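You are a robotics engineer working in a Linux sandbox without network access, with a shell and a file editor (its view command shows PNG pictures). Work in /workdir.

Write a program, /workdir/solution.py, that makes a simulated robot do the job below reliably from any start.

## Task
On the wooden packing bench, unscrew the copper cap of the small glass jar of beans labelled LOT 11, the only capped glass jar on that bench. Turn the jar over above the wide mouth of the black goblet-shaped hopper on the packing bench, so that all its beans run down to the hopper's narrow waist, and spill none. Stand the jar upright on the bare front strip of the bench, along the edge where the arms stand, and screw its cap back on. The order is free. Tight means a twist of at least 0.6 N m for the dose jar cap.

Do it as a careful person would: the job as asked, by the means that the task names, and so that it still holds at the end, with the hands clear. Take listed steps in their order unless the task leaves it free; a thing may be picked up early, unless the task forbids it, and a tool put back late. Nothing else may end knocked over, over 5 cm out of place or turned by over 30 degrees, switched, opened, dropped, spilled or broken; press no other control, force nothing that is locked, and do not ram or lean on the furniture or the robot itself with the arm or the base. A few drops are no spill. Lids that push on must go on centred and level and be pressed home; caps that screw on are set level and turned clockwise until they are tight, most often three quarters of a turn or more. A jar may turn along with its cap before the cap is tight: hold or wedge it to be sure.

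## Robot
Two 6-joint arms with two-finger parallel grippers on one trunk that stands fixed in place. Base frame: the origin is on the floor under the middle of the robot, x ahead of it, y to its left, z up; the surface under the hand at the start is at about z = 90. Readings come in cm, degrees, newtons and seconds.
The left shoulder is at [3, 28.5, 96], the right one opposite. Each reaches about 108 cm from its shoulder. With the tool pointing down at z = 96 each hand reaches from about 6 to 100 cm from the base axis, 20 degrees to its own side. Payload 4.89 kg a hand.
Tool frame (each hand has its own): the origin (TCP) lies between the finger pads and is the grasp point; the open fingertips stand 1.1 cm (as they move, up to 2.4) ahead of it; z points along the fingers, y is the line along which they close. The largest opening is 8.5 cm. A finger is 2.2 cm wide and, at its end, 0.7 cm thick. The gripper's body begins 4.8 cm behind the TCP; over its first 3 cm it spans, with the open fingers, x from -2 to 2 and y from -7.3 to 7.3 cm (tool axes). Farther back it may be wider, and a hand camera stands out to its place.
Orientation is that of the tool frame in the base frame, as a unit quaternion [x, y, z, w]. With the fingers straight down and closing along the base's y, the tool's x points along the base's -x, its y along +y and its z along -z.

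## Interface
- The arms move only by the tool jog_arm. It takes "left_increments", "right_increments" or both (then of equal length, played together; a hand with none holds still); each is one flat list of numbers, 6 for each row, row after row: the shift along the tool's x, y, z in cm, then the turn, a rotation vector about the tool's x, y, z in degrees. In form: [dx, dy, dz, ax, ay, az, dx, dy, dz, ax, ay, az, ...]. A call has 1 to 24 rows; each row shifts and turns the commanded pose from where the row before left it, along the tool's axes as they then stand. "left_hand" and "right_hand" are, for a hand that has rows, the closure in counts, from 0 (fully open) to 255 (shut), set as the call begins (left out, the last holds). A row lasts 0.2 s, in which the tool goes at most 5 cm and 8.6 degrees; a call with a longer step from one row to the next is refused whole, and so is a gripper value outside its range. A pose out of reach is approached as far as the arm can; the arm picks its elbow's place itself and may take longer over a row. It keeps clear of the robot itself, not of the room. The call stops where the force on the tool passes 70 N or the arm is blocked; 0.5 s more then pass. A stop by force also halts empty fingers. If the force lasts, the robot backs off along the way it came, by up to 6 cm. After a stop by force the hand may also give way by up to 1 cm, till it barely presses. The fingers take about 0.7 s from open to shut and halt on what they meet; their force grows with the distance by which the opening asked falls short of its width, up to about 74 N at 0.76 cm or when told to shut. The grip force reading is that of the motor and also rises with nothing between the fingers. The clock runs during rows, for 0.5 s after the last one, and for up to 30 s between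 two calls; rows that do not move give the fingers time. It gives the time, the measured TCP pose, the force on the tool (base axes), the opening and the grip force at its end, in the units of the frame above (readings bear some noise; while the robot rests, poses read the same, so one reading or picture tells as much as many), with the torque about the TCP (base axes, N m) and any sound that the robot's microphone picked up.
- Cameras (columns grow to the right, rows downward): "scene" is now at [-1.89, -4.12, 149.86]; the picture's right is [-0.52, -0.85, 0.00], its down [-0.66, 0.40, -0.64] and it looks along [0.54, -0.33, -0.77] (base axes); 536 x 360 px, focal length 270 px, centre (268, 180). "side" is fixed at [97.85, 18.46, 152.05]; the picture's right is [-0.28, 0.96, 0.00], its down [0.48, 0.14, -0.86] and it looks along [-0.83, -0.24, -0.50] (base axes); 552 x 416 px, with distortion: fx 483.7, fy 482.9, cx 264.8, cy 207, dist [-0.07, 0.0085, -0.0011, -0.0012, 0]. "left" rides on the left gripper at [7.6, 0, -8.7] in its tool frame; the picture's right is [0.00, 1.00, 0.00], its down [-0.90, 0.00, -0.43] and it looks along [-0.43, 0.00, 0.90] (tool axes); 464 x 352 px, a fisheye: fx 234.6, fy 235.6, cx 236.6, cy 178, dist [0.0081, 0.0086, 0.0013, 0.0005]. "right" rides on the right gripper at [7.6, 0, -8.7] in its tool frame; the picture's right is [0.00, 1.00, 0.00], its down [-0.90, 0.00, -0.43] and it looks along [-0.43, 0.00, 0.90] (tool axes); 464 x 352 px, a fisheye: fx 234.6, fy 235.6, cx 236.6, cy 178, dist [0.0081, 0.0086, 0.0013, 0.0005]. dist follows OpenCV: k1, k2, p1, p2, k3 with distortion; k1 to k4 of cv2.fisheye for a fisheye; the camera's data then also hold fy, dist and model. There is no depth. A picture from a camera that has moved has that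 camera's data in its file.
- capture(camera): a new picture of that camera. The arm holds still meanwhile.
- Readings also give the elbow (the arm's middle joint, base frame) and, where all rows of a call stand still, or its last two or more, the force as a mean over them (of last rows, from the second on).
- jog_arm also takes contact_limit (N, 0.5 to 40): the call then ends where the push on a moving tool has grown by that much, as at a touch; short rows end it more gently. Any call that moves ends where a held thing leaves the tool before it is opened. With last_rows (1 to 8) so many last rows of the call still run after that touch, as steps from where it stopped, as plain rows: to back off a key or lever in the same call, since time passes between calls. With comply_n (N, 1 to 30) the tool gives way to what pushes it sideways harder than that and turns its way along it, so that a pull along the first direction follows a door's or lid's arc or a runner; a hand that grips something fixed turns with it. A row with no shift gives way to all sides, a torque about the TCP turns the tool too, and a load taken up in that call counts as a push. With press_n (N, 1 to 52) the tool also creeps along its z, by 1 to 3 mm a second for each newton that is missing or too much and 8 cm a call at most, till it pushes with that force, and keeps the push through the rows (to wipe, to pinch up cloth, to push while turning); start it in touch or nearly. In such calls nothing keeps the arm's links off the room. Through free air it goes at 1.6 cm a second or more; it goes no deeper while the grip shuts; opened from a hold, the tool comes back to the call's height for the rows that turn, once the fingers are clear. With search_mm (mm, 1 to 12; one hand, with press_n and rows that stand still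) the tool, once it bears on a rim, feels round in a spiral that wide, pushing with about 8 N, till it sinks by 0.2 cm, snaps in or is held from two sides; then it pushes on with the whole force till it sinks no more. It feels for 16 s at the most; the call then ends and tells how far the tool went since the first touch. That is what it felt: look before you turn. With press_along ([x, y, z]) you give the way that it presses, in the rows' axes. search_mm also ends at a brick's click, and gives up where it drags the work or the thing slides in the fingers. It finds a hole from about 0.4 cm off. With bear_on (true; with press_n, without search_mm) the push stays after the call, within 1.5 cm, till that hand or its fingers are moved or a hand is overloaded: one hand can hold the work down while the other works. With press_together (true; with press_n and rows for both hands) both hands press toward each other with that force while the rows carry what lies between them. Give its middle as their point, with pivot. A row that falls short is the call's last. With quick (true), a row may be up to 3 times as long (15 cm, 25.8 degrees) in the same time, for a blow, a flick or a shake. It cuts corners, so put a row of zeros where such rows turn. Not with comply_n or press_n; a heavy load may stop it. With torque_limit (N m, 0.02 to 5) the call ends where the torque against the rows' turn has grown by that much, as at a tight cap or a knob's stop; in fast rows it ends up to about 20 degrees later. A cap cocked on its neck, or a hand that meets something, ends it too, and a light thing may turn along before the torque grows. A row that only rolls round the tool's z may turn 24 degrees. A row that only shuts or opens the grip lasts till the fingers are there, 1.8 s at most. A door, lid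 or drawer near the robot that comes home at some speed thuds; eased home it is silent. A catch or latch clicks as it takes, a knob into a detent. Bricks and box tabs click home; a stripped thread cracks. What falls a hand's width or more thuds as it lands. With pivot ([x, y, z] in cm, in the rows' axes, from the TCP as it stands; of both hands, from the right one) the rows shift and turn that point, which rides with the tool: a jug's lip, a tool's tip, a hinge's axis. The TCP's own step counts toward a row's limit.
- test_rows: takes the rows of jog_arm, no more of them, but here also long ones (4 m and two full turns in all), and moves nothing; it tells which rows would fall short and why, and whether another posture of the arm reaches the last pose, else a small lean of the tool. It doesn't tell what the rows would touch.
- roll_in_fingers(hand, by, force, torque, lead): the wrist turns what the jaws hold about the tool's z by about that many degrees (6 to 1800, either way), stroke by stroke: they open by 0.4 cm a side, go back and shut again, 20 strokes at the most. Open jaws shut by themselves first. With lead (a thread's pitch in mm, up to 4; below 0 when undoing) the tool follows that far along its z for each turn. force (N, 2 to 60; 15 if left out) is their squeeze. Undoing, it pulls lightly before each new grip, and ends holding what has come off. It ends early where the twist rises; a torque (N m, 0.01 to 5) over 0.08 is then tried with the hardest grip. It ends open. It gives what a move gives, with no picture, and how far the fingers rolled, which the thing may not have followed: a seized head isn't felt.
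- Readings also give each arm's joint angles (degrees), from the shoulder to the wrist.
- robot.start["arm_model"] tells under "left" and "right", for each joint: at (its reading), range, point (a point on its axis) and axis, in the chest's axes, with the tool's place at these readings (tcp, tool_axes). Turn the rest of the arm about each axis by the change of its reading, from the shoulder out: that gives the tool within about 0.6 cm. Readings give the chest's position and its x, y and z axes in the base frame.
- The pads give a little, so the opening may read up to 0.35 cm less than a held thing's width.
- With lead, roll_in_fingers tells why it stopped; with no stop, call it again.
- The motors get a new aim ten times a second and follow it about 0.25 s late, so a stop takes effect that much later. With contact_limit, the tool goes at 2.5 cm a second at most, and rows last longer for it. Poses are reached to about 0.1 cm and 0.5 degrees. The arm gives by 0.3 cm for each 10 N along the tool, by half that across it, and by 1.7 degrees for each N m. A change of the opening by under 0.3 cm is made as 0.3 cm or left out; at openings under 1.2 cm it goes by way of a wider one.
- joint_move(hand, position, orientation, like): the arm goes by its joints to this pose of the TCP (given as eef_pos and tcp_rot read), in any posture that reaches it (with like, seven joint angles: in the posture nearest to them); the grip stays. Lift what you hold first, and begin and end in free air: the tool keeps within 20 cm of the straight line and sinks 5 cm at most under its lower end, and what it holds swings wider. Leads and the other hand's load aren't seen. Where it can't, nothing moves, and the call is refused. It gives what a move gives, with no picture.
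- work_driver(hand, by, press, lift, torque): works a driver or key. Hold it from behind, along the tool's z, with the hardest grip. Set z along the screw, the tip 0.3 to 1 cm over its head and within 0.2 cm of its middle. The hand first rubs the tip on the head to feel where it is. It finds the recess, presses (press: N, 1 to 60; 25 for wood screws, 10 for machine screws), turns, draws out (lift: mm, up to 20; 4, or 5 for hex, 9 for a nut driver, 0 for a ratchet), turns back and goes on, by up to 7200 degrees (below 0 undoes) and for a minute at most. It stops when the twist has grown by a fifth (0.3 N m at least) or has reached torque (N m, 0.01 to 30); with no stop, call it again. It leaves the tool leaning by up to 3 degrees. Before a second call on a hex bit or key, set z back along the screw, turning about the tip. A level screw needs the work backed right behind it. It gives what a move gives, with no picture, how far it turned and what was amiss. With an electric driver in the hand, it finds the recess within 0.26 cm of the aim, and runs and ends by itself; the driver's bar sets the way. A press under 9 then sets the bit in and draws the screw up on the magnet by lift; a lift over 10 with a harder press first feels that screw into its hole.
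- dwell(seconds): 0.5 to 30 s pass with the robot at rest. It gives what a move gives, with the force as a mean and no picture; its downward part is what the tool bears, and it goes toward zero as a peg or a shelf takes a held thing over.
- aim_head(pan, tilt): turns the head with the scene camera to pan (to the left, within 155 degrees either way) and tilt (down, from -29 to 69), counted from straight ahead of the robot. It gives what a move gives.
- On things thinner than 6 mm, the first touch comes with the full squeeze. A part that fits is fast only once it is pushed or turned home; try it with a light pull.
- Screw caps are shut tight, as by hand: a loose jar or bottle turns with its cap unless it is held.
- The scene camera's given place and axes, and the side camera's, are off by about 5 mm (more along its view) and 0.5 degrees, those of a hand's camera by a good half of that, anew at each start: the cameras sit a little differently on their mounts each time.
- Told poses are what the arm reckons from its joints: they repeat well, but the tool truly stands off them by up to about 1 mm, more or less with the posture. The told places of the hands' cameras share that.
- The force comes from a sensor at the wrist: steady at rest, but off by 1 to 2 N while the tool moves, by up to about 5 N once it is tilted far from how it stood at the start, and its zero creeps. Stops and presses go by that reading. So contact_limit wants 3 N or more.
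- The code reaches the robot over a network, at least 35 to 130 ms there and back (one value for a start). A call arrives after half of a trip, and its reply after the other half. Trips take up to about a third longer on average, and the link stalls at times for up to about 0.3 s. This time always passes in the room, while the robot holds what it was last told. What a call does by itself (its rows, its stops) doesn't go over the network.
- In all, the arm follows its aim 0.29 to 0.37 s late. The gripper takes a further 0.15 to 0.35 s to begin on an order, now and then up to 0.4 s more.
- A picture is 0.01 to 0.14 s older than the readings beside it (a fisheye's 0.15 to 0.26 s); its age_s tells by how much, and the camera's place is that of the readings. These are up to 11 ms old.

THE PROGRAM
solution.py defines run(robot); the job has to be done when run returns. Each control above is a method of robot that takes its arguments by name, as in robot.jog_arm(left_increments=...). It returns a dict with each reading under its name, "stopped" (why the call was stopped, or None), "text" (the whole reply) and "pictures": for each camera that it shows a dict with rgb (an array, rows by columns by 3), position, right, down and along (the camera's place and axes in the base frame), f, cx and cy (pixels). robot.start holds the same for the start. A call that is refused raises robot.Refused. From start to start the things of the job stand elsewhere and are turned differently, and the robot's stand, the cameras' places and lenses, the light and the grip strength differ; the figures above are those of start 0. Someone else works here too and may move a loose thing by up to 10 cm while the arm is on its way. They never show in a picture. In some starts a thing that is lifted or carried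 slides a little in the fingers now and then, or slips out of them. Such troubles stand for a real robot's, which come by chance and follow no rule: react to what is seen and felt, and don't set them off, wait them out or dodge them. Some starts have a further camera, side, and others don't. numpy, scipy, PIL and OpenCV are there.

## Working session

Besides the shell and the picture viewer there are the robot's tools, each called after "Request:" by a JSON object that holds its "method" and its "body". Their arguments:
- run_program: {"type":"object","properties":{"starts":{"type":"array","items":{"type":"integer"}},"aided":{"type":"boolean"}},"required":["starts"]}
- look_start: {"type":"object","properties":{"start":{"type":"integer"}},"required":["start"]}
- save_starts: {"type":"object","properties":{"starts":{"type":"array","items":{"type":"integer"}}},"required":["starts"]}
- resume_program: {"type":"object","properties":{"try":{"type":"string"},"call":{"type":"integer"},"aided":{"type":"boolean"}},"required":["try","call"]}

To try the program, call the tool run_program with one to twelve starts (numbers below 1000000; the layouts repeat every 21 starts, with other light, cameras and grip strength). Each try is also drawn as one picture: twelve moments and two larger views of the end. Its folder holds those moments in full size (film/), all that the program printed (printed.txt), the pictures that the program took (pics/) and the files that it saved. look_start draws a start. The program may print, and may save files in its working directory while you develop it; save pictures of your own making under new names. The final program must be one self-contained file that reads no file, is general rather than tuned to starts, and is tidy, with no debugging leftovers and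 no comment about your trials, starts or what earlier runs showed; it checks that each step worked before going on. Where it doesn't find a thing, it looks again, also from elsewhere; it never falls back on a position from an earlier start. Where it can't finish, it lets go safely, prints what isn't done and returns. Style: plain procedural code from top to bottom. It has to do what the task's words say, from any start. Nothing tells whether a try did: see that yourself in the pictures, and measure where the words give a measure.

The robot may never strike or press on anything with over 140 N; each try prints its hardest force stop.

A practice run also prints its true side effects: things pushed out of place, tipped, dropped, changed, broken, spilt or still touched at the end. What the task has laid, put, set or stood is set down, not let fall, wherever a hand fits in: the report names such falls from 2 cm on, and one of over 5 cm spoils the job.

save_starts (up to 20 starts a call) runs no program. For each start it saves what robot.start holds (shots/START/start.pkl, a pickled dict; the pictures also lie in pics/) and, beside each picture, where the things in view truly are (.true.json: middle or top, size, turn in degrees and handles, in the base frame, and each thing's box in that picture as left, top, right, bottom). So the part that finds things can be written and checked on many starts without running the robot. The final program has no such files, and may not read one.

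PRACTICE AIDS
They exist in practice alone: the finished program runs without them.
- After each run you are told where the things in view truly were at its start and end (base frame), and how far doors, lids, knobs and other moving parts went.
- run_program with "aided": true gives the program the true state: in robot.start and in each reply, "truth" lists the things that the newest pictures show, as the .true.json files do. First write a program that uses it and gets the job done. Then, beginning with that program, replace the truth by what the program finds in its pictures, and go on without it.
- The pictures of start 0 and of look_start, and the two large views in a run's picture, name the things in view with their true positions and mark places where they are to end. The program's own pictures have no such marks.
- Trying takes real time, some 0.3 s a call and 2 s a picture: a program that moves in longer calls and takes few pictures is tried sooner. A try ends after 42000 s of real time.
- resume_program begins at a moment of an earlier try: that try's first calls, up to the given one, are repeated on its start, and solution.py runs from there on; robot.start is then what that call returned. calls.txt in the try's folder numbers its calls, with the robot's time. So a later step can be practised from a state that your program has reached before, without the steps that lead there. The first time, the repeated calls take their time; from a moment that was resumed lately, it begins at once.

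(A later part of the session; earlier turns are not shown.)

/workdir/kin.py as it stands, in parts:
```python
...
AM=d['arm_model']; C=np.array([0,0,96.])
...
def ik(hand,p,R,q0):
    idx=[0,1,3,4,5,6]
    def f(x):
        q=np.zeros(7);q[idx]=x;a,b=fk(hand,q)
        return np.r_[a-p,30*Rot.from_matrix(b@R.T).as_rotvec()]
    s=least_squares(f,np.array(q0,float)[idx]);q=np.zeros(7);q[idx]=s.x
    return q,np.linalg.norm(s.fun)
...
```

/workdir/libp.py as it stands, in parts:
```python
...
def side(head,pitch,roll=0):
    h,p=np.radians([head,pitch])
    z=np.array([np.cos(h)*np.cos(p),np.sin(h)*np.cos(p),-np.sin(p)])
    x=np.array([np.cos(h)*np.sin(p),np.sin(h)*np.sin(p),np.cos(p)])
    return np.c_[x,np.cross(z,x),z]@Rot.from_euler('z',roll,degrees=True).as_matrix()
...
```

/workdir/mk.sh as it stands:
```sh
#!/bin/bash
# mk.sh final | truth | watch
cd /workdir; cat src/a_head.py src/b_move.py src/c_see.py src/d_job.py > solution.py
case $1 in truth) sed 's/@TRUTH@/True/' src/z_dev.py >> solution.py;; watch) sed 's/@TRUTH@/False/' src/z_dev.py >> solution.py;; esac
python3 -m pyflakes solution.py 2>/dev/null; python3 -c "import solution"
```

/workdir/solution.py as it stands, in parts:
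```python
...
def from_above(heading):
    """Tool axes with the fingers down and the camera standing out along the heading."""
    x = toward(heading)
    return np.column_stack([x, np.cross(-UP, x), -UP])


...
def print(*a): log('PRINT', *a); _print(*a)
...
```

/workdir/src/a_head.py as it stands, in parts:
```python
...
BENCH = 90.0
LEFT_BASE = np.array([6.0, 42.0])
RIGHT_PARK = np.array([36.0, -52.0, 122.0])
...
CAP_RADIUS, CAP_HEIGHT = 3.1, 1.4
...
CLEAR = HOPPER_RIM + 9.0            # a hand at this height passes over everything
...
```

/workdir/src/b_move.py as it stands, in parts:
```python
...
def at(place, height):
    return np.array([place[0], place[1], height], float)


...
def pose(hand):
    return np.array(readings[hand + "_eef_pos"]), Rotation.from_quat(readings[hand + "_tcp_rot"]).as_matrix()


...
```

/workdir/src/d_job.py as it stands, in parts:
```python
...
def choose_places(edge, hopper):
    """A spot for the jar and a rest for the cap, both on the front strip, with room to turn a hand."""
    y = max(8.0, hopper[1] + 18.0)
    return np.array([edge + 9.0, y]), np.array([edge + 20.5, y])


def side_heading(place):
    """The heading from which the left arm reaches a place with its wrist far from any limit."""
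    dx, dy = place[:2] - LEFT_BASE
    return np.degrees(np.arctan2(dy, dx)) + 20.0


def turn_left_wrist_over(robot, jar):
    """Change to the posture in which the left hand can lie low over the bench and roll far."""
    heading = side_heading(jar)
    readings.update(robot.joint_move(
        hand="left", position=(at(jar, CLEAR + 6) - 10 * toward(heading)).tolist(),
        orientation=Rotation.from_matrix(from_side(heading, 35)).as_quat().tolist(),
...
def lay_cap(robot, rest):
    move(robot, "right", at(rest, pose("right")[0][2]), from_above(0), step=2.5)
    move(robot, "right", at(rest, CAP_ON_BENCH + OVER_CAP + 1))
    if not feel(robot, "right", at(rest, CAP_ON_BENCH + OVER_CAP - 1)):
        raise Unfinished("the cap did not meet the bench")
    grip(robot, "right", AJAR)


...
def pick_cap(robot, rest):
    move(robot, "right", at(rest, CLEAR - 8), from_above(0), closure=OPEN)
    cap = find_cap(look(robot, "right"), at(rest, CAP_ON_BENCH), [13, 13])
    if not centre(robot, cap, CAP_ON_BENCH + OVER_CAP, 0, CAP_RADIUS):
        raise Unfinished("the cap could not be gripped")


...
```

```bash
cd /workdir; cut -c1-250 runs/013_start4/log.txt | sed 's/| hop.*\]//; s/; the commanded.*//; s/stopped in //' | head -100; grep -n "" runs/013_start4/calls.txt | tail -5 | cut -c1-600
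```

```text
1 t1.4 move<survey r [ 46.03 -20.02 128.02] F [0.2, 0.0, 0.3] Tz 0.02  | jar [43.0, 10.0, 93.7] y90.0 t0 w8.53 | cap [43.0, 10.0, 97.1] y90.0 t0 w8.53  
  SEE 1 survey find_edge None err None
  SEE 2 survey find_hopper None err None
3 t4.5 move<survey r [ 35.97 -51.97 122.05] F [0.5, 0.9, 0.3] Tz -0.01  | jar [43.0, 10.0, 93.7] y90.0 t0 w8.53 | cap [43.0, 10.0, 97.1] y90.0 t0 w8.53  
4 t5.7 move<survey l [ 43.02   9.99 125.97] F [0.2, 0.0, 0.3] Tz -0.01  | jar [43.0, 10.0, 93.7] y90.0 t0 w8.53 | cap [43.0, 10.0, 97.1] y90.0 t0 w8.53  
  SEE 3 survey find_capped_jar None err None
6 t10.3 turn_left_wrist_over l [ 34.01  13.61 119.97] F [0.6, 0.0, 0.7] Tz 0.04  | jar [43.0, 10.0, 93.7] y90.0 t0 w8.53 | cap [43.0, 10.0, 97.1] y90.0 t0 w8.53  
7 t11.1 move<rise<take_jar<bring_jar l [ 34.04  13.63 120.01] F [0.7, -0.3, 0.8] Tz 0.06  | jar [43.0, 10.0, 93.7] y90.0 t0 w8.53 | cap [43.0, 10.0, 97.1] y90.0 t0 w8.53  
8 t12.5 move<take_jar<bring_jar l [ 33.99  13.59 110.01] F [1.1, -0.3, 1.3] Tz 0.05  | jar [43.0, 10.0, 93.7] y90.0 t0 w8.53 | cap [43.0, 10.0, 97.1] y90.0 t0 w8.53  
  SEE 4 take_jar find_capped_jar None err None
10 t13.8 move<take_jar<bring_jar l [ 35.6   12.71 105.73] F [1.7, -0.3, 1.4] Tz 0.02  | jar [43.0, 10.0, 93.7] y90.0 t0 w8.53 | cap [43.0, 10.0, 97.1] y90.0 t0 w8.53  
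11 t15.2 move<take_jar<bring_jar l [35.59 12.84 95.7 ] F [1.2, 0.0, 1.2] Tz 0.02  | jar [43.0, 10.0, 93.7] y90.0 t0 w8.53 | cap [43.0, 10.0, 97.1] y90.0 t0 w8.53  
  SEE 5 take_jar find_capped_jar None err None
13 t16.1 move<take_jar<bring_jar l [36.94 12.9  95.49] F [1.5, -0.4, 1.1] Tz 0.04  | jar [43.0, 10.0, 93.7] y90.0 t0 rel [0.26 0.52 6.93] w8.53 | cap [43.0, 10.0, 97.1] y90.0 t0 w8.53  
14 t17.7 move<take_jar<bring_jar l [43.2  10.54 93.4 ] F [1.4, -0.1, 1.3] Tz 0.02  | jar [43.0, 10.0, 93.7] y90.0 t0 rel [ 0.29  0.58 -0.09] w8.53 | cap [43.0, 10.0, 97.1] y90.0 t0 w8.53  
15 t19.9 grip<take_jar<bring_jar l [43.19 10.55 93.4 ] F [1.5, 0.0, 1.4] Tz -0.01  | jar [43.3, 10.5, 93.8] y90.0 t0 rel [ 0.42  0.01 -0.  ] w5.17 | cap [43.3, 10.5, 97.1] y90.0 t0 w8.53  
16 t20.9 move<rise<bring_jar l [43.19 10.56 94.55] F [1.7, -0.2, -0.1] Tz 0.01  | jar [43.3, 10.5, 94.9] y90.0 t0 rel [0.37 0.02 0.02] w5.17 | cap [43.3, 10.5, 98.3] y90.0 t0 w8.53  
17 t22.3 move<stand_jar<bring_jar l [34.97 14.16 94.53] F [2.3, -0.3, 0.7] Tz -0.04  | jar [35.1, 14.1, 94.9] y87.0 t0 rel [0.4  0.   0.03] w5.17 | cap [35.1, 14.1, 98.2] y87.0 t0 w8.53  
18 t24.2 feel<stand_jar<bring_jar l [35.05 14.13 93.38] F [2.3, -0.6, 1.3] Tz 0.02  | jar [35.2, 14.1, 93.8] y87.0 t0 rel [ 0.45 -0.03  0.02] w5.17 | cap [35.2, 14.1, 97.1] y87.0 t0 w8.53  STOP row 7 (left hand): the forc
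19 t28.7 move<clamp_jar r [ 35.09  14.06 113.9 ] F [0.2, 0.1, 0.1] Tz -0.02  | jar [35.1, 14.1, 93.8] y87.0 t0 rel [ 0.43 -0.01 -0.03] w5.17 | cap [35.1, 14.1, 97.1] y87.0 t0 w8.53  
20 t29.9 grip<clamp_jar l [35.01 14.13 93.38] F [1.7, -0.1, 1.5] Tz -0.01  | jar [35.1, 14.1, 93.7] y87.0 t0 rel [ 0.33 -0.01 -0.  ] w7.55 | cap [35.1, 14.1, 97.1] y87.0 t0 w8.53  
21 t30.7 move<clamp_jar l [35.01 14.13 93.38] F [1.7, -0.1, 1.4] Tz -0.01  | jar [35.1, 14.1, 93.7] y87.0 t0 rel [ 0.33 -0.01 -0.  ] w7.55 | cap [35.1, 14.1, 97.1] y87.0 t0 w8.53  
22 t33.4 move<centre<clamp_jar r [ 34.87  14.24 101.47] F [0.0, 0.0, 0.4] Tz 0.01  | jar [35.1, 14.1, 93.7] y87.0 t0 rel [ 0.33 -0.01 -0.  ] w7.55 | cap [35.1, 14.1, 97.1] y87.0 t0 rel [0.18 0.21 4.37] w8.53  
23 t35.4 feel<centre<clamp_jar r [34.97 14.2  98.53] F [0.0, -0.2, 0.7] Tz 0.02  | jar [35.1, 14.1, 93.7] y87.0 t0 rel [ 0.33 -0.01 -0.  ] w7.55 | cap [35.1, 14.1, 97.1] y87.0 t0 rel [0.09 0.14 1.43] w8.53  
24 t37.6 grip<centre<clamp_jar r [35.01 14.16 98.54] F [-0.1, -0.8, 2.9] Tz 0.0  | jar [35.1, 14.2, 93.8] y87.0 t0 rel [ 0.41 -0.1  -0.07] w7.55 | cap [35.1, 14.2, 97.1] y87.0 t0 rel [ 0.11 -0.    1.44] w6.26  
25 t38.8 grip<centre<clamp_jar r [34.99 14.16 98.44] F [0.6, 0.3, 0.8] Tz 0.02  | jar [35.1, 14.2, 93.7] y87.0 t0 rel [ 0.32 -0.1  -0.04] w7.55 | cap [35.1, 14.2, 97.1] y87.0 t0 rel [0.12 0.   1.34] w7.99  
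26 t40.2 twist<centre<clamp_jar r [35.   14.16 98.48] F [-0.1, 0.3, 0.5] Tz 0.0  | jar [35.1, 14.2, 93.7] y87.0 t0 rel [ 0.32 -0.1  -0.04] w7.55 | cap [35.1, 14.2, 97.1] y87.0 t0 rel [ 0.01 -0.12  1.38] w7.99  
27 t42.2 grip<centre<clamp_jar r [34.99 14.16 98.5 ] F [-0.1, 0.5, 0.8] Tz 0.01  | jar [35.0, 14.1, 93.7] y87.0 t0 rel [ 0.31  0.03 -0.09] w7.55 | cap [35.0, 14.1, 97.1] y87.0 t0 rel [0.07 0.   1.4 ] w6.15  
28 t43.4 grip<clamp_jar r [34.99 14.16 98.5 ] F [-0.1, 0.4, 0.6] Tz 0.01  | jar [35.0, 14.1, 93.7] y87.0 t0 rel [ 0.31  0.03 -0.09] w7.55 | cap [35.0, 14.1, 97.1] y87.0 t0 rel [0.07 0.   1.4 ] w7.51  
29 t45.4 grip<clamp_jar l [35.   14.14 93.39] F [1.9, -0.4, 1.5] Tz 0.03  | jar [35.0, 14.1, 93.8] y86.0 t0 rel [ 0.4   0.04 -0.1 ] w5.17 | cap [35.0, 14.1, 97.1] y86.0 t0 rel [0.07 0.   1.4 ] w7.51  
30 t47.5 grip<unscrew r [34.98 14.16 98.53] F [-0.3, 0.1, 3.8] Tz 0.0  | jar [35.0, 14.1, 93.8] y86.0 t0 rel [ 0.38  0.02 -0.08] w5.17 | cap [35.0, 14.1, 97.1] y86.0 t0 rel [ 0.07 -0.01  1.43] w6.15  
31 t50.7 twist<unscrew r [34.98 14.19 98.67] F [0.7, 0.1, 1.4] Tz -0.07  | jar [35.0, 14.2, 93.8] y87.0 t0 rel [ 0.38 -0.01 -0.1 ] w5.17 | cap [35.0, 14.2, 97.2] y177.0 t0 rel [ 0.03 -0.01  1.47] w6.15  
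32 t52.1 grip<unscrew r [34.93 14.09 98.68] F [0.9, -0.1, 0.1] Tz 0.02  | jar [35.0, 14.2, 93.8] y86.0 t0 rel [ 0.39 -0.01 -0.1 ] w5.17 | cap [35.0, 14.2, 97.2] y177.0 t0 rel [ 0.12 -0.08  1.48] w7.51  
33 t53.5 twist<unscrew r [34.95 14.11 98.66] F [0.1, -0.2, 0.5] Tz -0.01  | jar [35.0, 14.2, 93.8] y86.0 t0 rel [ 0.39 -0.02 -0.1 ] w5.17 | cap [35.0, 14.2, 97.2] y177.0 t0 rel [-0.06 -0.09  1.46] w7.51  
34 t55.5 grip<unscrew r [34.98 14.13 98.72] F [0.5, -0.3, 3.2] Tz -0.01  | jar [35.0, 14.2, 93.8] y86.0 t0 rel [ 0.39 -0.03 -0.08] w5.17 | cap [35.0, 14.2, 97.2] y177.0 t0 rel [-0.05 -0.05  1.52] w6.26  
35 t57.9 twist<unscrew r [35.01 14.16 98.83] F [1.4, 3.4, 2.5] Tz -0.06  | jar [35.0, 14.2, 93.8] y86.0 t0 rel [ 0.38 -0.05 -0.09] w5.17 | cap [35.0, 14.1, 97.3] y-93.0 t0 rel [-0.03  0.05  1.53] w6.26  
36 t59.5 grip<unscrew r [35.03 14.18 98.83] F [0.2, -0.5, 0.6] Tz 0.01  | jar [35.0, 14.2, 93.8] y86.0 t0 rel [ 0.39 -0.   -0.11] w5.17 | cap [35.0, 14.2, 97.3] y-93.0 t0 rel [-0.02 -0.04  1.53] w7.51  
37 t61.1 twist<unscrew r [34.94 14.1  98.68] F [0.3, 0.7, -0.3] Tz 0.0  | jar [35.0, 14.2, 93.8] y86.0 t0 rel [ 0.38 -0.01 -0.11] w5.17 | cap [35.0, 14.2, 97.3] y-93.0 t0 rel [-0.07 -0.09  1.38] w7.51  
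38 t63.1 grip<unscrew r [34.98 14.12 98.73] F [0.2, 0.8, 0.9] Tz 0.0  | jar [35.0, 14.2, 93.8] y86.0 t0 rel [ 0.39 -0.02 -0.09] w5.17 | cap [35.0, 14.2, 97.3] y-93.0 t0 rel [-0.06 -0.05  1.43] w6.15  
39 t65.5 twist<unscrew r [35.01 14.14 98.82] F [1.0, 2.6, 0.6] Tz 0.0  | jar [35.0, 14.1, 93.8] y86.0 t0 rel [ 0.39  0.03 -0.06] w5.17 | cap [34.9, 14.1, 97.4] y-3.0 t0 rel [-0.12  0.    1.42] w6.15  
40 t66.7 grip<unscrew r [35.01 14.14 98.83] F [0.1, 0.6, 0.6] Tz 0.01  | jar [35.0, 14.2, 93.8] y86.0 t0 rel [ 0.38  0.   -0.12] w5.17 | cap [35.0, 14.2, 97.4] y-3.0 t0 rel [ 0.02 -0.06  1.43] w7.51  
41 t68.2 twist<unscrew r [35.   14.12 98.81] F [0.7, 0.4, 0.4] Tz 0.0  | jar [35.0, 14.2, 93.8] y86.0 t0 rel [ 0.39 -0.02 -0.1 ] w5.17 | cap [35.0, 14.1, 97.4] y-3.0 t0 rel [ 0.03 -0.    1.41] w7.51  
42 t70.1 grip<unscrew r [35.01 14.13 98.84] F [0.7, 0.3, 0.8] Tz 0.0  | jar [35.0, 14.2, 93.8] y86.0 t0 rel [ 0.38 -0.01 -0.11] w5.17 | cap [35.0, 14.2, 97.4] y-3.0 t0 rel [-0.06 -0.02  1.44] w6.26  
43 t72.5 twist<unscrew r [34.99 14.15 98.86] F [1.6, 2.3, 0.3] Tz -0.01  | jar [35.0, 14.2, 93.8] y86.0 t0 rel [ 0.37 -0.04 -0.11] w5.17 | cap [35.0, 14.1, 97.4] y87.0 t1 rel [-0.    0.05  1.46] w6.26  
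44 t74.4 feel<unscrew r [ 34.96  14.13 100.73] F [0.7, -0.4, 0.0] Tz 0.0  | jar [35.0, 14.2, 93.8] y86.0 t0 rel [ 0.39 -0.   -0.11] w5.17 | cap [34.9, 14.1, 99.3] y87.0 t1 rel [-0.06  0.01  1.43] w6.26  
45 t76.0 move<lay_cap r [ 46.51  14.17 100.66] F [-0.1, -0.1, 0.4] Tz 0.01  | jar [35.0, 14.2, 93.8] y86.0 t0 rel [ 0.39 -0.02 -0.1 ] w5.17 | cap [46.5, 14.2, 99.2] y66.0 t1 rel [-0.01 -0.03  1.46] w6.26  
46 t77.2 move<lay_cap r [46.48 14.13 93.01] F [-0.1, -0.5, 0.2] Tz 0.03  | jar [35.0, 14.2, 93.8] y86.0 t0 rel [ 0.39 -0.02 -0.1 ] w5.17 | cap [46.5, 14.1, 91.6] y66.0 t1 rel [0.02 0.03 1.41] w6.26  
47 t79.0 feel<lay_cap r [46.51 14.15 92.16] F [0.2, 0.5, 0.7] Tz 0.01  | jar [35.0, 14.2, 93.8] y86.0 t0 rel [ 0.39 -0.02 -0.1 ] w5.17 | cap [46.5, 14.1, 90.7] y66.0 t1 rel [-0.01  0.05  1.46] w6.26  STOP row 6 (right han
48 t80.2 grip<lay_cap r [46.51 14.15 92.16] F [0.5, 0.4, 0.5] Tz 0.01  | jar [35.0, 14.2, 93.8] y86.0 t0 rel [ 0.38 -0.01 -0.11] w5.17 | cap [46.5, 14.1, 90.7] y66.0 t0 rel [-0.01  0.05  1.46] w7.51  
49 t81.9 move r [ 46.52  14.18 106.04] F [0.1, 0.8, 0.5] Tz 0.0  | jar [35.0, 14.2, 93.8] y86.0 t0 rel [ 0.38 -0.01 -0.11] w5.17 | cap [46.5, 14.1, 90.7] y66.0 t0 w7.51  
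  SEE 6 run find_cap None err None
51 t83.3 move<rise<park_right r [ 46.47  14.18 122.01] F [0.3, -0.2, 0.1] Tz 0.0  | jar [35.0, 14.2, 93.8] y86.0 t0 rel [ 0.39 -0.02 -0.1 ] w5.17 | cap [46.5, 14.1, 90.7] y66.0 t0 w7.51  
52 t87.1 move<park_right r [ 35.93 -51.95 121.91] F [0.3, 0.6, -0.5] Tz 0.01  | jar [35.0, 14.2, 93.8] y86.0 t0 rel [ 0.38 -0.01 -0.11] w5.17 | cap [46.5, 14.1, 90.7] y66.0 t0 w8.53  
  SEE 7 run beans_left False err None
54 t89.8 move<rise<pour l [ 35.02  14.17 111.99] F [2.0, -0.2, 0.3] Tz -0.04  | jar [35.0, 14.1, 112.3] y86.0 t0 rel [ 0.3   0.07 -0.08] w5.17 | cap [46.5, 14.1, 90.7] y66.0 t0 w8.53  
55 t94.0 pour l [ 40.6   -8.34 111.33] F [1.6, -0.4, 0.1] Tz 0.01  | jar [40.8, -8.1, 111.6] y105.0 t43 rel [ 0.41 -0.03 -0.07] w5.17 | cap [46.5, 14.1, 90.7] y66.0 t0 w8.53  
  SEE 8 pour find_hopper None err None
57 t99.5 pour l [ 42.34  -9.19 110.85] F [1.5, -0.4, 0.5] Tz 0.01  | jar [42.5, -8.8, 110.8] y171.0 t92 rel [ 0.42  0.   -0.03] w5.17 | cap [46.5, 14.1, 90.7] y66.0 t0 w8.53  
58 t104.9 pour l [ 44.9   -5.84 113.98] F [2.2, -0.1, 0.3] Tz -0.08  | jar [44.8, -5.6, 113.7] y-142.0 t147 rel [ 0.35  0.05 -0.15] w5.17 | cap [46.5, 14.1, 90.7] y66.0 t0 w8.53  
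59 t106.1 pour l [ 44.34  -5.53 115.45] F [2.9, -0.3, 1.0] Tz -0.12  | jar [44.3, -5.4, 115.1] y-140.0 t156 rel [ 0.36 -0.02 -0.1 ] w5.17 | cap [46.5, 14.1, 90.7] y66.0 t0 w8.53  
60 t107.6 pour r [ 35.96 -51.95 121.94] F [0.2, 0.2, 0.8] Tz 0.01  | jar [44.3, -5.4, 115.1] y-140.0 t156 rel [ 0.36 -0.03 -0.11] w5.17 | cap [46.5, 14.1, 90.7] y66.0 t0 w8.53  
61 t112.6 pour l [ 42.87  -5.53 114.09] F [2.1, -0.8, 0.8] Tz 0.01  | jar [42.9, -5.5, 114.4] y80.0 t0 rel [ 0.3  -0.04 -0.08] w5.17 | cap [46.5, 14.1, 90.7] y66.0 t0 w8.53  
62 t115.0 move<stand_jar l [ 35.04  14.18 114.06] F [2.0, -0.4, 0.7] Tz 0.02  | jar [35.1, 14.2, 114.4] y86.0 t1 rel [ 0.34 -0.04 -0.06] w5.17 | cap [46.5, 14.1, 90.7] y66.0 t0 w8.53  
63 t117.1 move<stand_jar l [34.99 14.12 95.45] F [1.6, -0.2, 1.0] Tz 0.0  | jar [35.0, 14.1, 95.8] y86.0 t0 rel [ 0.34  0.02 -0.09] w5.17 | cap [46.5, 14.1, 90.7] y66.0 t0 w8.53  
64 t119.8 feel<stand_jar l [35.1  14.07 93.41] F [2.2, -0.3, 1.3] Tz -0.01  | jar [35.1, 14.1, 93.8] y86.0 t0 rel [ 0.37 -0.03 -0.13] w5.17 | cap [46.5, 14.1, 90.7] y66.0 t0 w8.53  STOP row 11 (left hand): the force on th
  SEE 9 run beans_left False err None
66 t124.3 move<clamp_jar r [ 35.17  14.09 114.05] F [0.3, 0.1, 0.6] Tz 0.02  | jar [35.1, 14.1, 93.8] y86.0 t0 rel [ 0.37 -0.04 -0.11] w5.17 | cap [46.5, 14.1, 90.7] y66.0 t0 w8.53  
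67 t125.7 grip<clamp_jar l [35.08 14.06 93.42] F [2.0, 0.0, 1.2] Tz -0.03  | jar [35.1, 14.1, 93.7] y86.0 t0 rel [ 0.27 -0.04 -0.08] w7.51 | cap [46.5, 14.1, 90.7] y66.0 t0 w8.53  
68 t126.5 move<clamp_jar l [34.98 14.11 93.41] F [2.0, -0.3, 1.1] Tz 0.01  | jar [35.1, 14.1, 93.7] y86.0 t0 rel [ 0.31 -0.04  0.02] w7.51 | cap [46.5, 14.1, 90.7] y66.0 t0 w8.53  
69 t129.2 move<centre<clamp_jar r [ 34.95  14.24 100.8 ] F [-0.5, 0.3, 0.6] Tz 0.01  | jar [35.1, 14.1, 93.7] y86.0 t0 rel [ 0.3  -0.05  0.02] w7.51 | cap [46.5, 14.1, 90.7] y66.0 t0 w8.53  
70 t131.2 feel<centre<clamp_jar r [35.03 14.15 97.8 ] F [-0.1, 0.5, 1.3] Tz 0.02  | jar [35.1, 14.1, 93.7] y86.0 t0 rel [ 0.3  -0.05  0.02] w7.51 | cap [46.5, 14.1, 90.7] y66.0 t0 w8.53  
71 t133.4 grip<centre<clamp_jar r [35.03 14.14 97.83] F [-0.1, 0.2, 0.7] Tz 0.02  | jar [35.0, 14.1, 93.8] y86.0 t0 rel [ 0.38  0.   -0.09] w7.51 | cap [46.5, 14.1, 90.7] y66.0 t0 w5.27  
72 t134.8 grip<centre<clamp_jar r [35.03 14.14 97.83] F [-0.2, 0.3, 0.8] Tz 0.02  | jar [35.0, 14.1, 93.7] y86.0 t0 rel [ 0.28  0.   -0.06] w7.51 | cap [46.5, 14.1, 90.7] y66.0 t0 w8.09  
73 t136.4 twist<centre<clamp_jar r [35.06 14.13 97.82] F [0.0, 0.8, 0.4] Tz 0.02  | jar [35.0, 14.1, 93.7] y86.0 t0 rel [ 0.27  0.   -0.06] w7.51 | cap [46.5, 14.1, 90.7] y66.0 t0 w8.09  
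74 t138.4 grip<centre<clamp_jar r [35.06 14.13 97.83] F [0.2, 0.4, 0.0] Tz 0.01  | jar [35.0, 14.2, 93.8] y86.0 t0 rel [ 0.36 -0.09 -0.13] w7.51 | cap [46.5, 14.1, 90.7] y66.0 t0 w5.37  
75 t139.6 grip<clamp_jar r [35.06 14.13 97.83] F [0.1, 0.4, 0.2] Tz 0.02  | jar [35.0, 14.2, 93.7] y86.0 t0 rel [ 0.27 -0.09 -0.1 ] w7.51 | cap [46.5, 14.1, 90.7] y66.0 t0 w7.51  
76 t141.8 grip<clamp_jar l [34.97 14.1  93.41] F [2.0, 0.1, 1.6] Tz -0.01  | jar [35.0, 14.1, 93.8] y86.0 t0 rel [ 0.38 -0.01 -0.09] w5.13 | cap [46.5, 14.1, 90.7] y66.0 t0 w7.51  
77 t143.0 move<rise r [ 35.01  14.13 105.94] F [0.3, 0.3, 0.3] Tz 0.01  | jar [35.0, 14.1, 93.8] y86.0 t0 rel [ 0.38 -0.01 -0.09] w5.13 | cap [46.5, 14.1, 90.7] y66.0 t0 w7.51  
78 t145.4 move<pick_cap r [ 46.5   14.14 106.02] F [-0.4, 0.3, 0.2] Tz 0.02  | jar [35.0, 14.1, 93.8] y86.0 t0 rel [ 0.37 -0.01 -0.09] w5.13 | cap [46.5, 14.1, 90.7] y66.0 t0 w8.53  
  SEE 10 pick_cap find_cap None err None
80 t147.3 move<centre<pick_cap r [46.54 14.54 96.38] F [-0.1, -0.2, 0.9] Tz 0.01  | jar [35.0, 14.1, 93.8] y86.0 t0 rel [ 0.38 -0.   -0.08] w5.13 | cap [46.5, 14.1, 90.7] y66.0 t0 rel [-0.35  0.3   5.68] w8.53  
Traceback (most recent call last):
  File "solution.py", line 476, in run
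    try: _run(Spy(robot))
         ~~~~^^^^^^^^^^^^
  File "solution.py", line 398, in run
    pick_cap(robot, rest)
    ~~~~~~~~^^^^^^^^^^^^^
  File "solution.py", line 343, in pick_cap
    if not centre(robot, cap, CAP_ON_BENCH + OVER_CAP, 0, CAP_RADIUS):
           ~~~~~~^^^^^^^^^^^^^^^^^^^^^^^^^^^^^^^^^^^^^^^^^^^^^^^^^^^^
  File "solution.py", line 261, in centre
    move(robot, "right", at(place, height + 3), from_above(heading + STROKE / 2), closure=OPEN)
    ~~~~^^^^^^^^^^^^^^^^^^^^^^^^^^^^^^^^^^^^^^^^^^^^^^^^^^^^^^^^^^^^^^^^^^^^^^^^^^^^^^^^^^^^^^^
  File "solution.py", line 117, in move
    raise Unfinished(f"the {hand} hand cannot reach {np.round(place)}")
<run_path>.Unfinished: the right hand cannot reach [47. 14. 95.]

76:76 141.8 s jog_arm
77:77 143.0 s jog_arm
78:78 145.4 s jog_arm
79:79 145.5 s capture
80:80 147.3 s jog_arm
```

```bash
cd /workdir; python3 - <<'E'
from kin import *
import solution as s
np.set_printoptions(precision=1,suppress=True,linewidth=200)
print(AM['right']['range'])
for p in ([46.5,14.1,95],[35,14,98],[56.5,8,92],[36,-52,122]):
  q=[24.4,-10.3,0,81.7,71.4,89.8,24.5]
  for h in (180,220,270,315,345,360,380,395,405):
    q,e=ik('right',np.array(p),s.from_above(h),q); 
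    if h in (270,360,395,405): print(p,h,q,round(e,2))
E
```

```text
[[-170.0, 170.0], [-95.0, 112.0], [0.0, 0.0], [2.0, 164.0], [-66.0, 273.0], [-170.0, 170.0], [-175.0, 175.0]]
[46.5, 14.1, 95] 270 [ 43.   29.8   0.   80.6 110.4  90.  -47. ] 0.0
[46.5, 14.1, 95] 360 [  43.    29.8    0.    80.6  110.4   90.  -137. ] 0.0
[46.5, 14.1, 95] 395 [  43.    29.8    0.    80.6  110.4   90.  -172. ] 0.0
[46.5, 14.1, 95] 405 [  43.    29.8    0.    80.6  110.4   90.  -182. ] 0.0
[35, 14, 98] 270 [ 50.4  20.5   0.   89.9 110.3  90.  -39.6] 0.0
[35, 14, 98] 360 [  50.4   20.5    0.    89.9  110.3   90.  -129.6] 0.0
[35, 14, 98] 395 [  50.3   20.5    0.    89.9  110.3   90.  -164.6] 0.0
[35, 14, 98] 405 [  50.3   20.5    0.    89.9  110.3   90.  -174.6] 0.0
[56.5, 8, 92] 270 [ 33.8  33.8   0.   78.9 112.7  90.  -56.1] 0.0
[56.5, 8, 92] 360 [  33.8   33.8    0.    78.9  112.7   90.  -146.2] 0.0
[56.5, 8, 92] 395 [  33.8   33.8    0.    78.9  112.7   90.  -181.2] 0.0
[56.5, 8, 92] 405 [  33.8   33.8    0.    78.9  112.7   90.  -191.2] 0.0
[36, -52, 122] 270 [ -43.5  -26.1    0.    98.2   72.1   90.  -133.5] 0.0
[36, -52, 122] 360 [ -43.5  -26.1    0.    98.2   72.1   90.  -223.5] 0.0
[36, -52, 122] 395 [ -43.5  -26.1    0.    98.2   72.1   90.  -258.5] 0.0
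[36, -52, 122] 405 [ -43.5  -26.1    0.    98.2   72.1   90.  -268.5] 0.0
```

```bash
cd /workdir; python3 - <<'E'
import re
p='src/d_job.py'; s=open(p).read()
s=s.replace('''def side_heading(place):
    """The heading from which the left arm reaches a place with its wrist far from any limit."""
    dx, dy = place[:2] - LEFT_BASE
    return np.degrees(np.arctan2(dy, dx)) + 20.0
''','''def side_heading(place):
    """The heading from which the left arm reaches a place with its wrist far from any limit."""
    dx, dy = place[:2] - LEFT_BASE
    return np.degrees(np.arctan2(dy, dx)) + 20.0


def top_heading(place):
    """A heading of the right hand's camera that leaves the wrist half a stroke to either side."""
    dx, dy = place[:2] - RIGHT_BASE
    return np.degrees(np.arctan2(dy, dx)) - 70.0
''')
s=s.replace('hopper[1] + 18.0','hopper[1] + 19.0')
s=s.replace('at(rest, pose("right")[0][2]), from_above(0)','at(rest, pose("right")[0][2]), from_above(top_heading(rest) + 20)')
s=s.replace('at(rest, CLEAR - 8), from_above(0)','at(rest, CLEAR - 8), from_above(top_heading(rest) + 20)')
s=s.replace('OVER_CAP, 0, CAP_RADIUS','OVER_CAP, top_heading(cap), CAP_RADIUS')
open(p,'w').write(s)
p='src/a_head.py'; s=open(p).read()
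s=s.replace('LEFT_BASE = np.array([6.0, 42.0])','LEFT_BASE, RIGHT_BASE = np.array([6.0, 42.0]), np.array([6.0, -42.0])')
open(p,'w').write(s)
E
./mk.sh truth
```

```text
(no output)
```

Request:
{"method": "run_program", "body": {"starts": [4,5,11,12,13,14,16,17], "aided": true}}

```text
start 4: the program ran to its end; ended at 205 s after 111 calls; force stops 0; side effects: none; picture: runs/014_start4/film.png
truly, at the start (base frame, cm): single dose jar middle [43.0, 10.0, 93.7], turned 90.0 degrees; spare hopper middle [43.8, -3.5, 97.5], turned 163.0 degrees; bench edge top [37.5, 5.0, 90.0], turned -90.0 degrees; dose jar cap middle [43.0, 10.0, 97.1], turned 90.0 degrees; dosing cup middle [61.0, 15.0, 93.3], turned -90.0 degrees; probe thermometer middle [54.9, 34.3, 90.9], turned -100.0 degrees; roasted bean jar middle [71.0, 25.0, 95.0], turned -90.0 degrees; cup of grounds middle [67.0, 38.0, 93.3], turned -90.0 degrees; caddy tin middle [69.0, 3.0, 96.0], turned -90.0 degrees
truly, at the end (base frame, cm): single dose jar middle [35.0, 15.4, 93.7], turned 85.0 degrees; spare hopper middle [43.8, -3.5, 97.5], turned 163.0 degrees; bench edge top [37.5, 5.0, 90.0], turned -90.0 degrees; dose jar cap middle [35.0, 15.4, 97.1], turned -111.0 degrees; dosing cup middle [61.0, 15.0, 93.3], turned -90.0 degrees; probe thermometer middle [54.9, 34.3, 90.9], turned -100.0 degrees; index card middle [58.0, -9.0, 90.1], turned -87.0 degrees; caddy tin middle [69.0, 3.0, 96.0], turned -90.0 degrees; roasted bean jar middle [71.0, 25.0, 95.0], turned -90.0 degrees; cup of grounds middle [67.0, 38.0, 93.3], turned -90.0 degrees; passed stamp middle [55.0, -32.5, 93.5], turned -90.0 degrees; index card middle [69.0, -9.0, 90.1], turned -84.0 degrees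; sample pouch middle [62.0, -63.0, 90.6]; coffee pillow bag middle [45.3, 18.4, 51.1]; decaf stamp middle [55.0, -25.0, 93.5], turned -90.0 degrees
turned 267.61464472326435
EXC Unfinished('the left hand cannot reach [30. 18. 95.]')

start 5: the program ran to its end; ended at 215 s after 111 calls; force stops 0; side effects: none; picture: runs/014_start5/film.png
truly, at the start (base frame, cm): single dose jar middle [48.0, 15.0, 93.7], turned 90.0 degrees; spare hopper middle [37.0, -0.7, 97.5], turned -116.0 degrees; bench edge top [42.5, 10.0, 90.0], turned -90.0 degrees; dose jar cap middle [48.0, 15.0, 97.1], turned 90.0 degrees; decaf stamp middle [60.0, -20.0, 93.5], turned -90.0 degrees; index card middle [63.0, -4.0, 90.1], turned -87.0 degrees
truly, at the end (base frame, cm): single dose jar middle [39.9, 18.1, 93.7], turned 92.0 degrees; spare hopper middle [37.0, -0.7, 97.5], turned -116.0 degrees; bench edge top [42.5, 10.0, 90.0], turned -90.0 degrees; dose jar cap middle [39.9, 18.1, 97.1], turned -111.0 degrees; dosing cup middle [66.0, 20.0, 93.3], turned -90.0 degrees; index card middle [63.0, -4.0, 90.1], turned -87.0 degrees; probe thermometer middle [59.9, 39.3, 90.9], turned -100.0 degrees; caddy tin middle [74.0, 8.0, 96.0], turned -90.0 degrees; roasted bean jar middle [76.0, 30.0, 95.0], turned -90.0 degrees; cup of grounds middle [72.0, 43.0, 93.3], turned -90.0 degrees; index card middle [74.0, -4.0, 90.1], turned -84.0 degrees; sample pouch middle [67.0, -58.0, 90.6]
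turned 266.9817708068896
EXC Unfinished('the left hand cannot reach [34. 20. 95.]')

start 11: the program ran to its end; ended at 215 s after 113 calls; force stops 0; side effects: none; picture: runs/014_start11/film.png
truly, at the start (base frame, cm): single dose jar middle [48.0, 5.0, 93.7], turned 90.0 degrees; spare hopper middle [39.0, -13.1, 97.5], turned 100.0 degrees; bench edge top [42.5, 0.0, 90.0], turned -90.0 degrees; dose jar cap middle [48.0, 5.0, 97.1], turned 90.0 degrees; decaf stamp middle [60.0, -30.0, 93.5], turned -90.0 degrees; passed stamp middle [60.0, -37.5, 93.5], turned -90.0 degrees; index card middle [63.0, -14.0, 90.1], turned -87.0 degrees; dosing cup middle [66.0, 10.0, 93.3], turned -90.0 degrees
truly, at the end (base frame, cm): single dose jar middle [40.0, 8.0, 93.7], turned 82.0 degrees; spare hopper middle [39.0, -13.1, 97.5], turned 100.0 degrees; bench edge top [42.5, 0.0, 90.0], turned -90.0 degrees; dose jar cap middle [40.0, 8.0, 97.1], turned -117.0 degrees; dosing cup middle [66.0, 10.0, 93.3], turned -90.0 degrees; passed stamp middle [60.0, -37.5, 93.5], turned -90.0 degrees; probe thermometer middle [59.9, 29.3, 90.9], turned -100.0 degrees; decaf stamp middle [60.0, -30.0, 93.5], turned -90.0 degrees; index card middle [63.0, -14.0, 90.1], turned -87.0 degrees; caddy tin middle [74.0, -2.0, 96.0], turned -90.0 degrees
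turned 267.30419529006633

start 12: the program ran to its end; ended at 208 s after 113 calls; force stops 0; side effects: none; picture: runs/014_start12/film.png
truly, at the start (base frame, cm): single dose jar middle [43.0, 5.0, 93.7], turned 90.0 degrees; spare hopper middle [44.0, -15.4, 97.5], turned -147.0 degrees; bench edge top [37.5, 0.0, 90.0], turned -90.0 degrees; dose jar cap middle [43.0, 5.0, 97.1], turned 90.0 degrees; dosing cup middle [61.0, 10.0, 93.3], turned -90.0 degrees
truly, at the end (base frame, cm): single dose jar middle [34.9, 8.0, 93.7], turned 78.0 degrees; spare hopper middle [44.0, -15.4, 97.5], turned -147.0 degrees; bench edge top [37.5, 0.0, 90.0], turned -90.0 degrees; dose jar cap middle [34.9, 8.0, 97.1], turned -116.0 degrees; dosing cup middle [61.0, 10.0, 93.3], turned -90.0 degrees; passed stamp middle [55.0, -37.5, 93.5], turned -90.0 degrees; decaf stamp middle [55.0, -30.0, 93.5], turned -90.0 degrees; probe thermometer middle [54.9, 29.3, 90.9], turned -100.0 degrees; sample pouch middle [62.0, -68.0, 90.6]; ink pad middle [67.0, -42.0, 90.8], turned -90.0 degrees; index card middle [58.0, -14.0, 90.1], turned -87.0 degrees; caddy tin middle [69.0, -2.0, 96.0], turned -90.0 degrees
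truly, parts that move: kitchen scale tare button slides from 0 (shut) to 2 (open) mm: -0 at the start, -0 to -0 on the way, -0 at the end
turned 266.7652368628036

start 13: the program ran to its end; ended at 218 s after 113 calls; force stops 0; side effects: none; picture: runs/014_start13/film.png
truly, at the start (base frame, cm): single dose jar middle [53.0, 10.0, 93.7], turned 90.0 degrees; spare hopper middle [41.2, -22.1, 97.5], turned -56.0 degrees; bench edge top [47.5, 5.0, 90.0], turned -90.0 degrees; dose jar cap middle [53.0, 10.0, 97.1], turned 90.0 degrees; decaf stamp middle [65.0, -25.0, 93.5], turned -90.0 degrees; passed stamp middle [65.0, -32.5, 93.5], turned -90.0 degrees
truly, at the end (base frame, cm): single dose jar middle [45.0, 8.0, 93.7], turned 86.0 degrees; spare hopper middle [41.2, -22.1, 97.5], turned -56.0 degrees; bench edge top [47.5, 5.0, 90.0], turned -90.0 degrees; dose jar cap middle [45.0, 8.0, 97.1], turned -113.0 degrees; dosing cup middle [71.0, 15.0, 93.3], turned -90.0 degrees; index card middle [68.0, -9.0, 90.1], turned -87.0 degrees; caddy tin middle [79.0, 3.0, 96.0], turned -90.0 degrees
turned 267.579896433067

start 14: the program ran to its end; ended at 224 s after 114 calls; force stops 0; side effects: none; picture: runs/014_start14/film.png
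truly, at the start (base frame, cm): single dose jar middle [53.0, 15.0, 93.7], turned 90.0 degrees; spare hopper middle [43.5, -27.8, 97.5], turned -135.0 degrees; bench edge top [47.5, 10.0, 90.0], turned -90.0 degrees; dose jar cap middle [53.0, 15.0, 97.1], turned 90.0 degrees
truly, at the end (base frame, cm): single dose jar middle [45.0, 8.0, 93.7], turned 86.0 degrees; spare hopper middle [43.5, -27.8, 97.5], turned -135.0 degrees; bench edge top [47.5, 10.0, 90.0], turned -90.0 degrees; dose jar cap middle [45.0, 8.0, 97.1], turned -114.0 degrees; dosing cup middle [71.0, 20.0, 93.3], turned -90.0 degrees; index card middle [68.0, -4.0, 90.1], turned -87.0 degrees; caddy tin middle [79.0, 8.0, 96.0], turned -90.0 degrees
truly, parts that move: kitchen scale tare button slides from 0 (shut) to 2 (open) mm: -0 at the start, -0 to -0 on the way, -0 at the end
turned 266.48725998964295

start 16: the program ran to its end; ended at 217 s after 114 calls; force stops 0; side effects: none; picture: runs/014_start16/film.png
truly, at the start (base frame, cm): single dose jar middle [53.0, 5.0, 93.7], turned 90.0 degrees; spare hopper middle [55.0, -31.3, 97.5], turned 5.0 degrees; bench edge top [47.5, 0.0, 90.0], turned -90.0 degrees; dose jar cap middle [53.0, 5.0, 97.1], turned 90.0 degrees
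truly, at the end (base frame, cm): single dose jar middle [45.0, 8.0, 93.7], turned 86.0 degrees; spare hopper middle [55.0, -31.3, 97.5], turned 5.0 degrees; bench edge top [47.5, 0.0, 90.0], turned -90.0 degrees; dose jar cap middle [45.0, 8.0, 97.1], turned -113.0 degrees; dosing cup middle [71.0, 10.0, 93.3], turned -90.0 degrees; probe thermometer middle [64.9, 29.3, 90.9], turned -100.0 degrees; passed stamp middle [65.0, -37.5, 93.5], turned -90.0 degrees; index card middle [68.0, -14.0, 90.1], turned -87.0 degrees; caddy tin middle [79.0, -2.0, 96.0], turned -90.0 degrees
turned 267.511416460841

start 17: the program ran to its end; ended at 215 s after 113 calls; force stops 0; side effects: none; picture: runs/014_start17/film.png
truly, at the start (base frame, cm): single dose jar middle [48.0, 5.0, 93.7], turned 90.0 degrees; spare hopper middle [44.5, -9.5, 97.5], turned -53.0 degrees; bench edge top [42.5, 0.0, 90.0], turned -90.0 degrees; dose jar cap middle [48.0, 5.0, 97.1], turned 90.0 degrees; dosing cup middle [66.0, 10.0, 93.3], turned -90.0 degrees
truly, at the end (base frame, cm): single dose jar middle [39.9, 9.5, 93.7], turned 83.0 degrees; spare hopper middle [44.5, -9.5, 97.5], turned -54.0 degrees; bench edge top [42.5, 0.0, 90.0], turned -90.0 degrees; dose jar cap middle [39.9, 9.5, 97.1], turned -112.0 degrees; dosing cup middle [66.0, 10.0, 93.3], turned -90.0 degrees; passed stamp middle [60.0, -37.5, 93.5], turned -90.0 degrees; probe thermometer middle [59.9, 29.3, 90.9], turned -100.0 degrees; decaf stamp middle [60.0, -30.0, 93.5], turned -90.0 degrees
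turned 267.36526606039473
```

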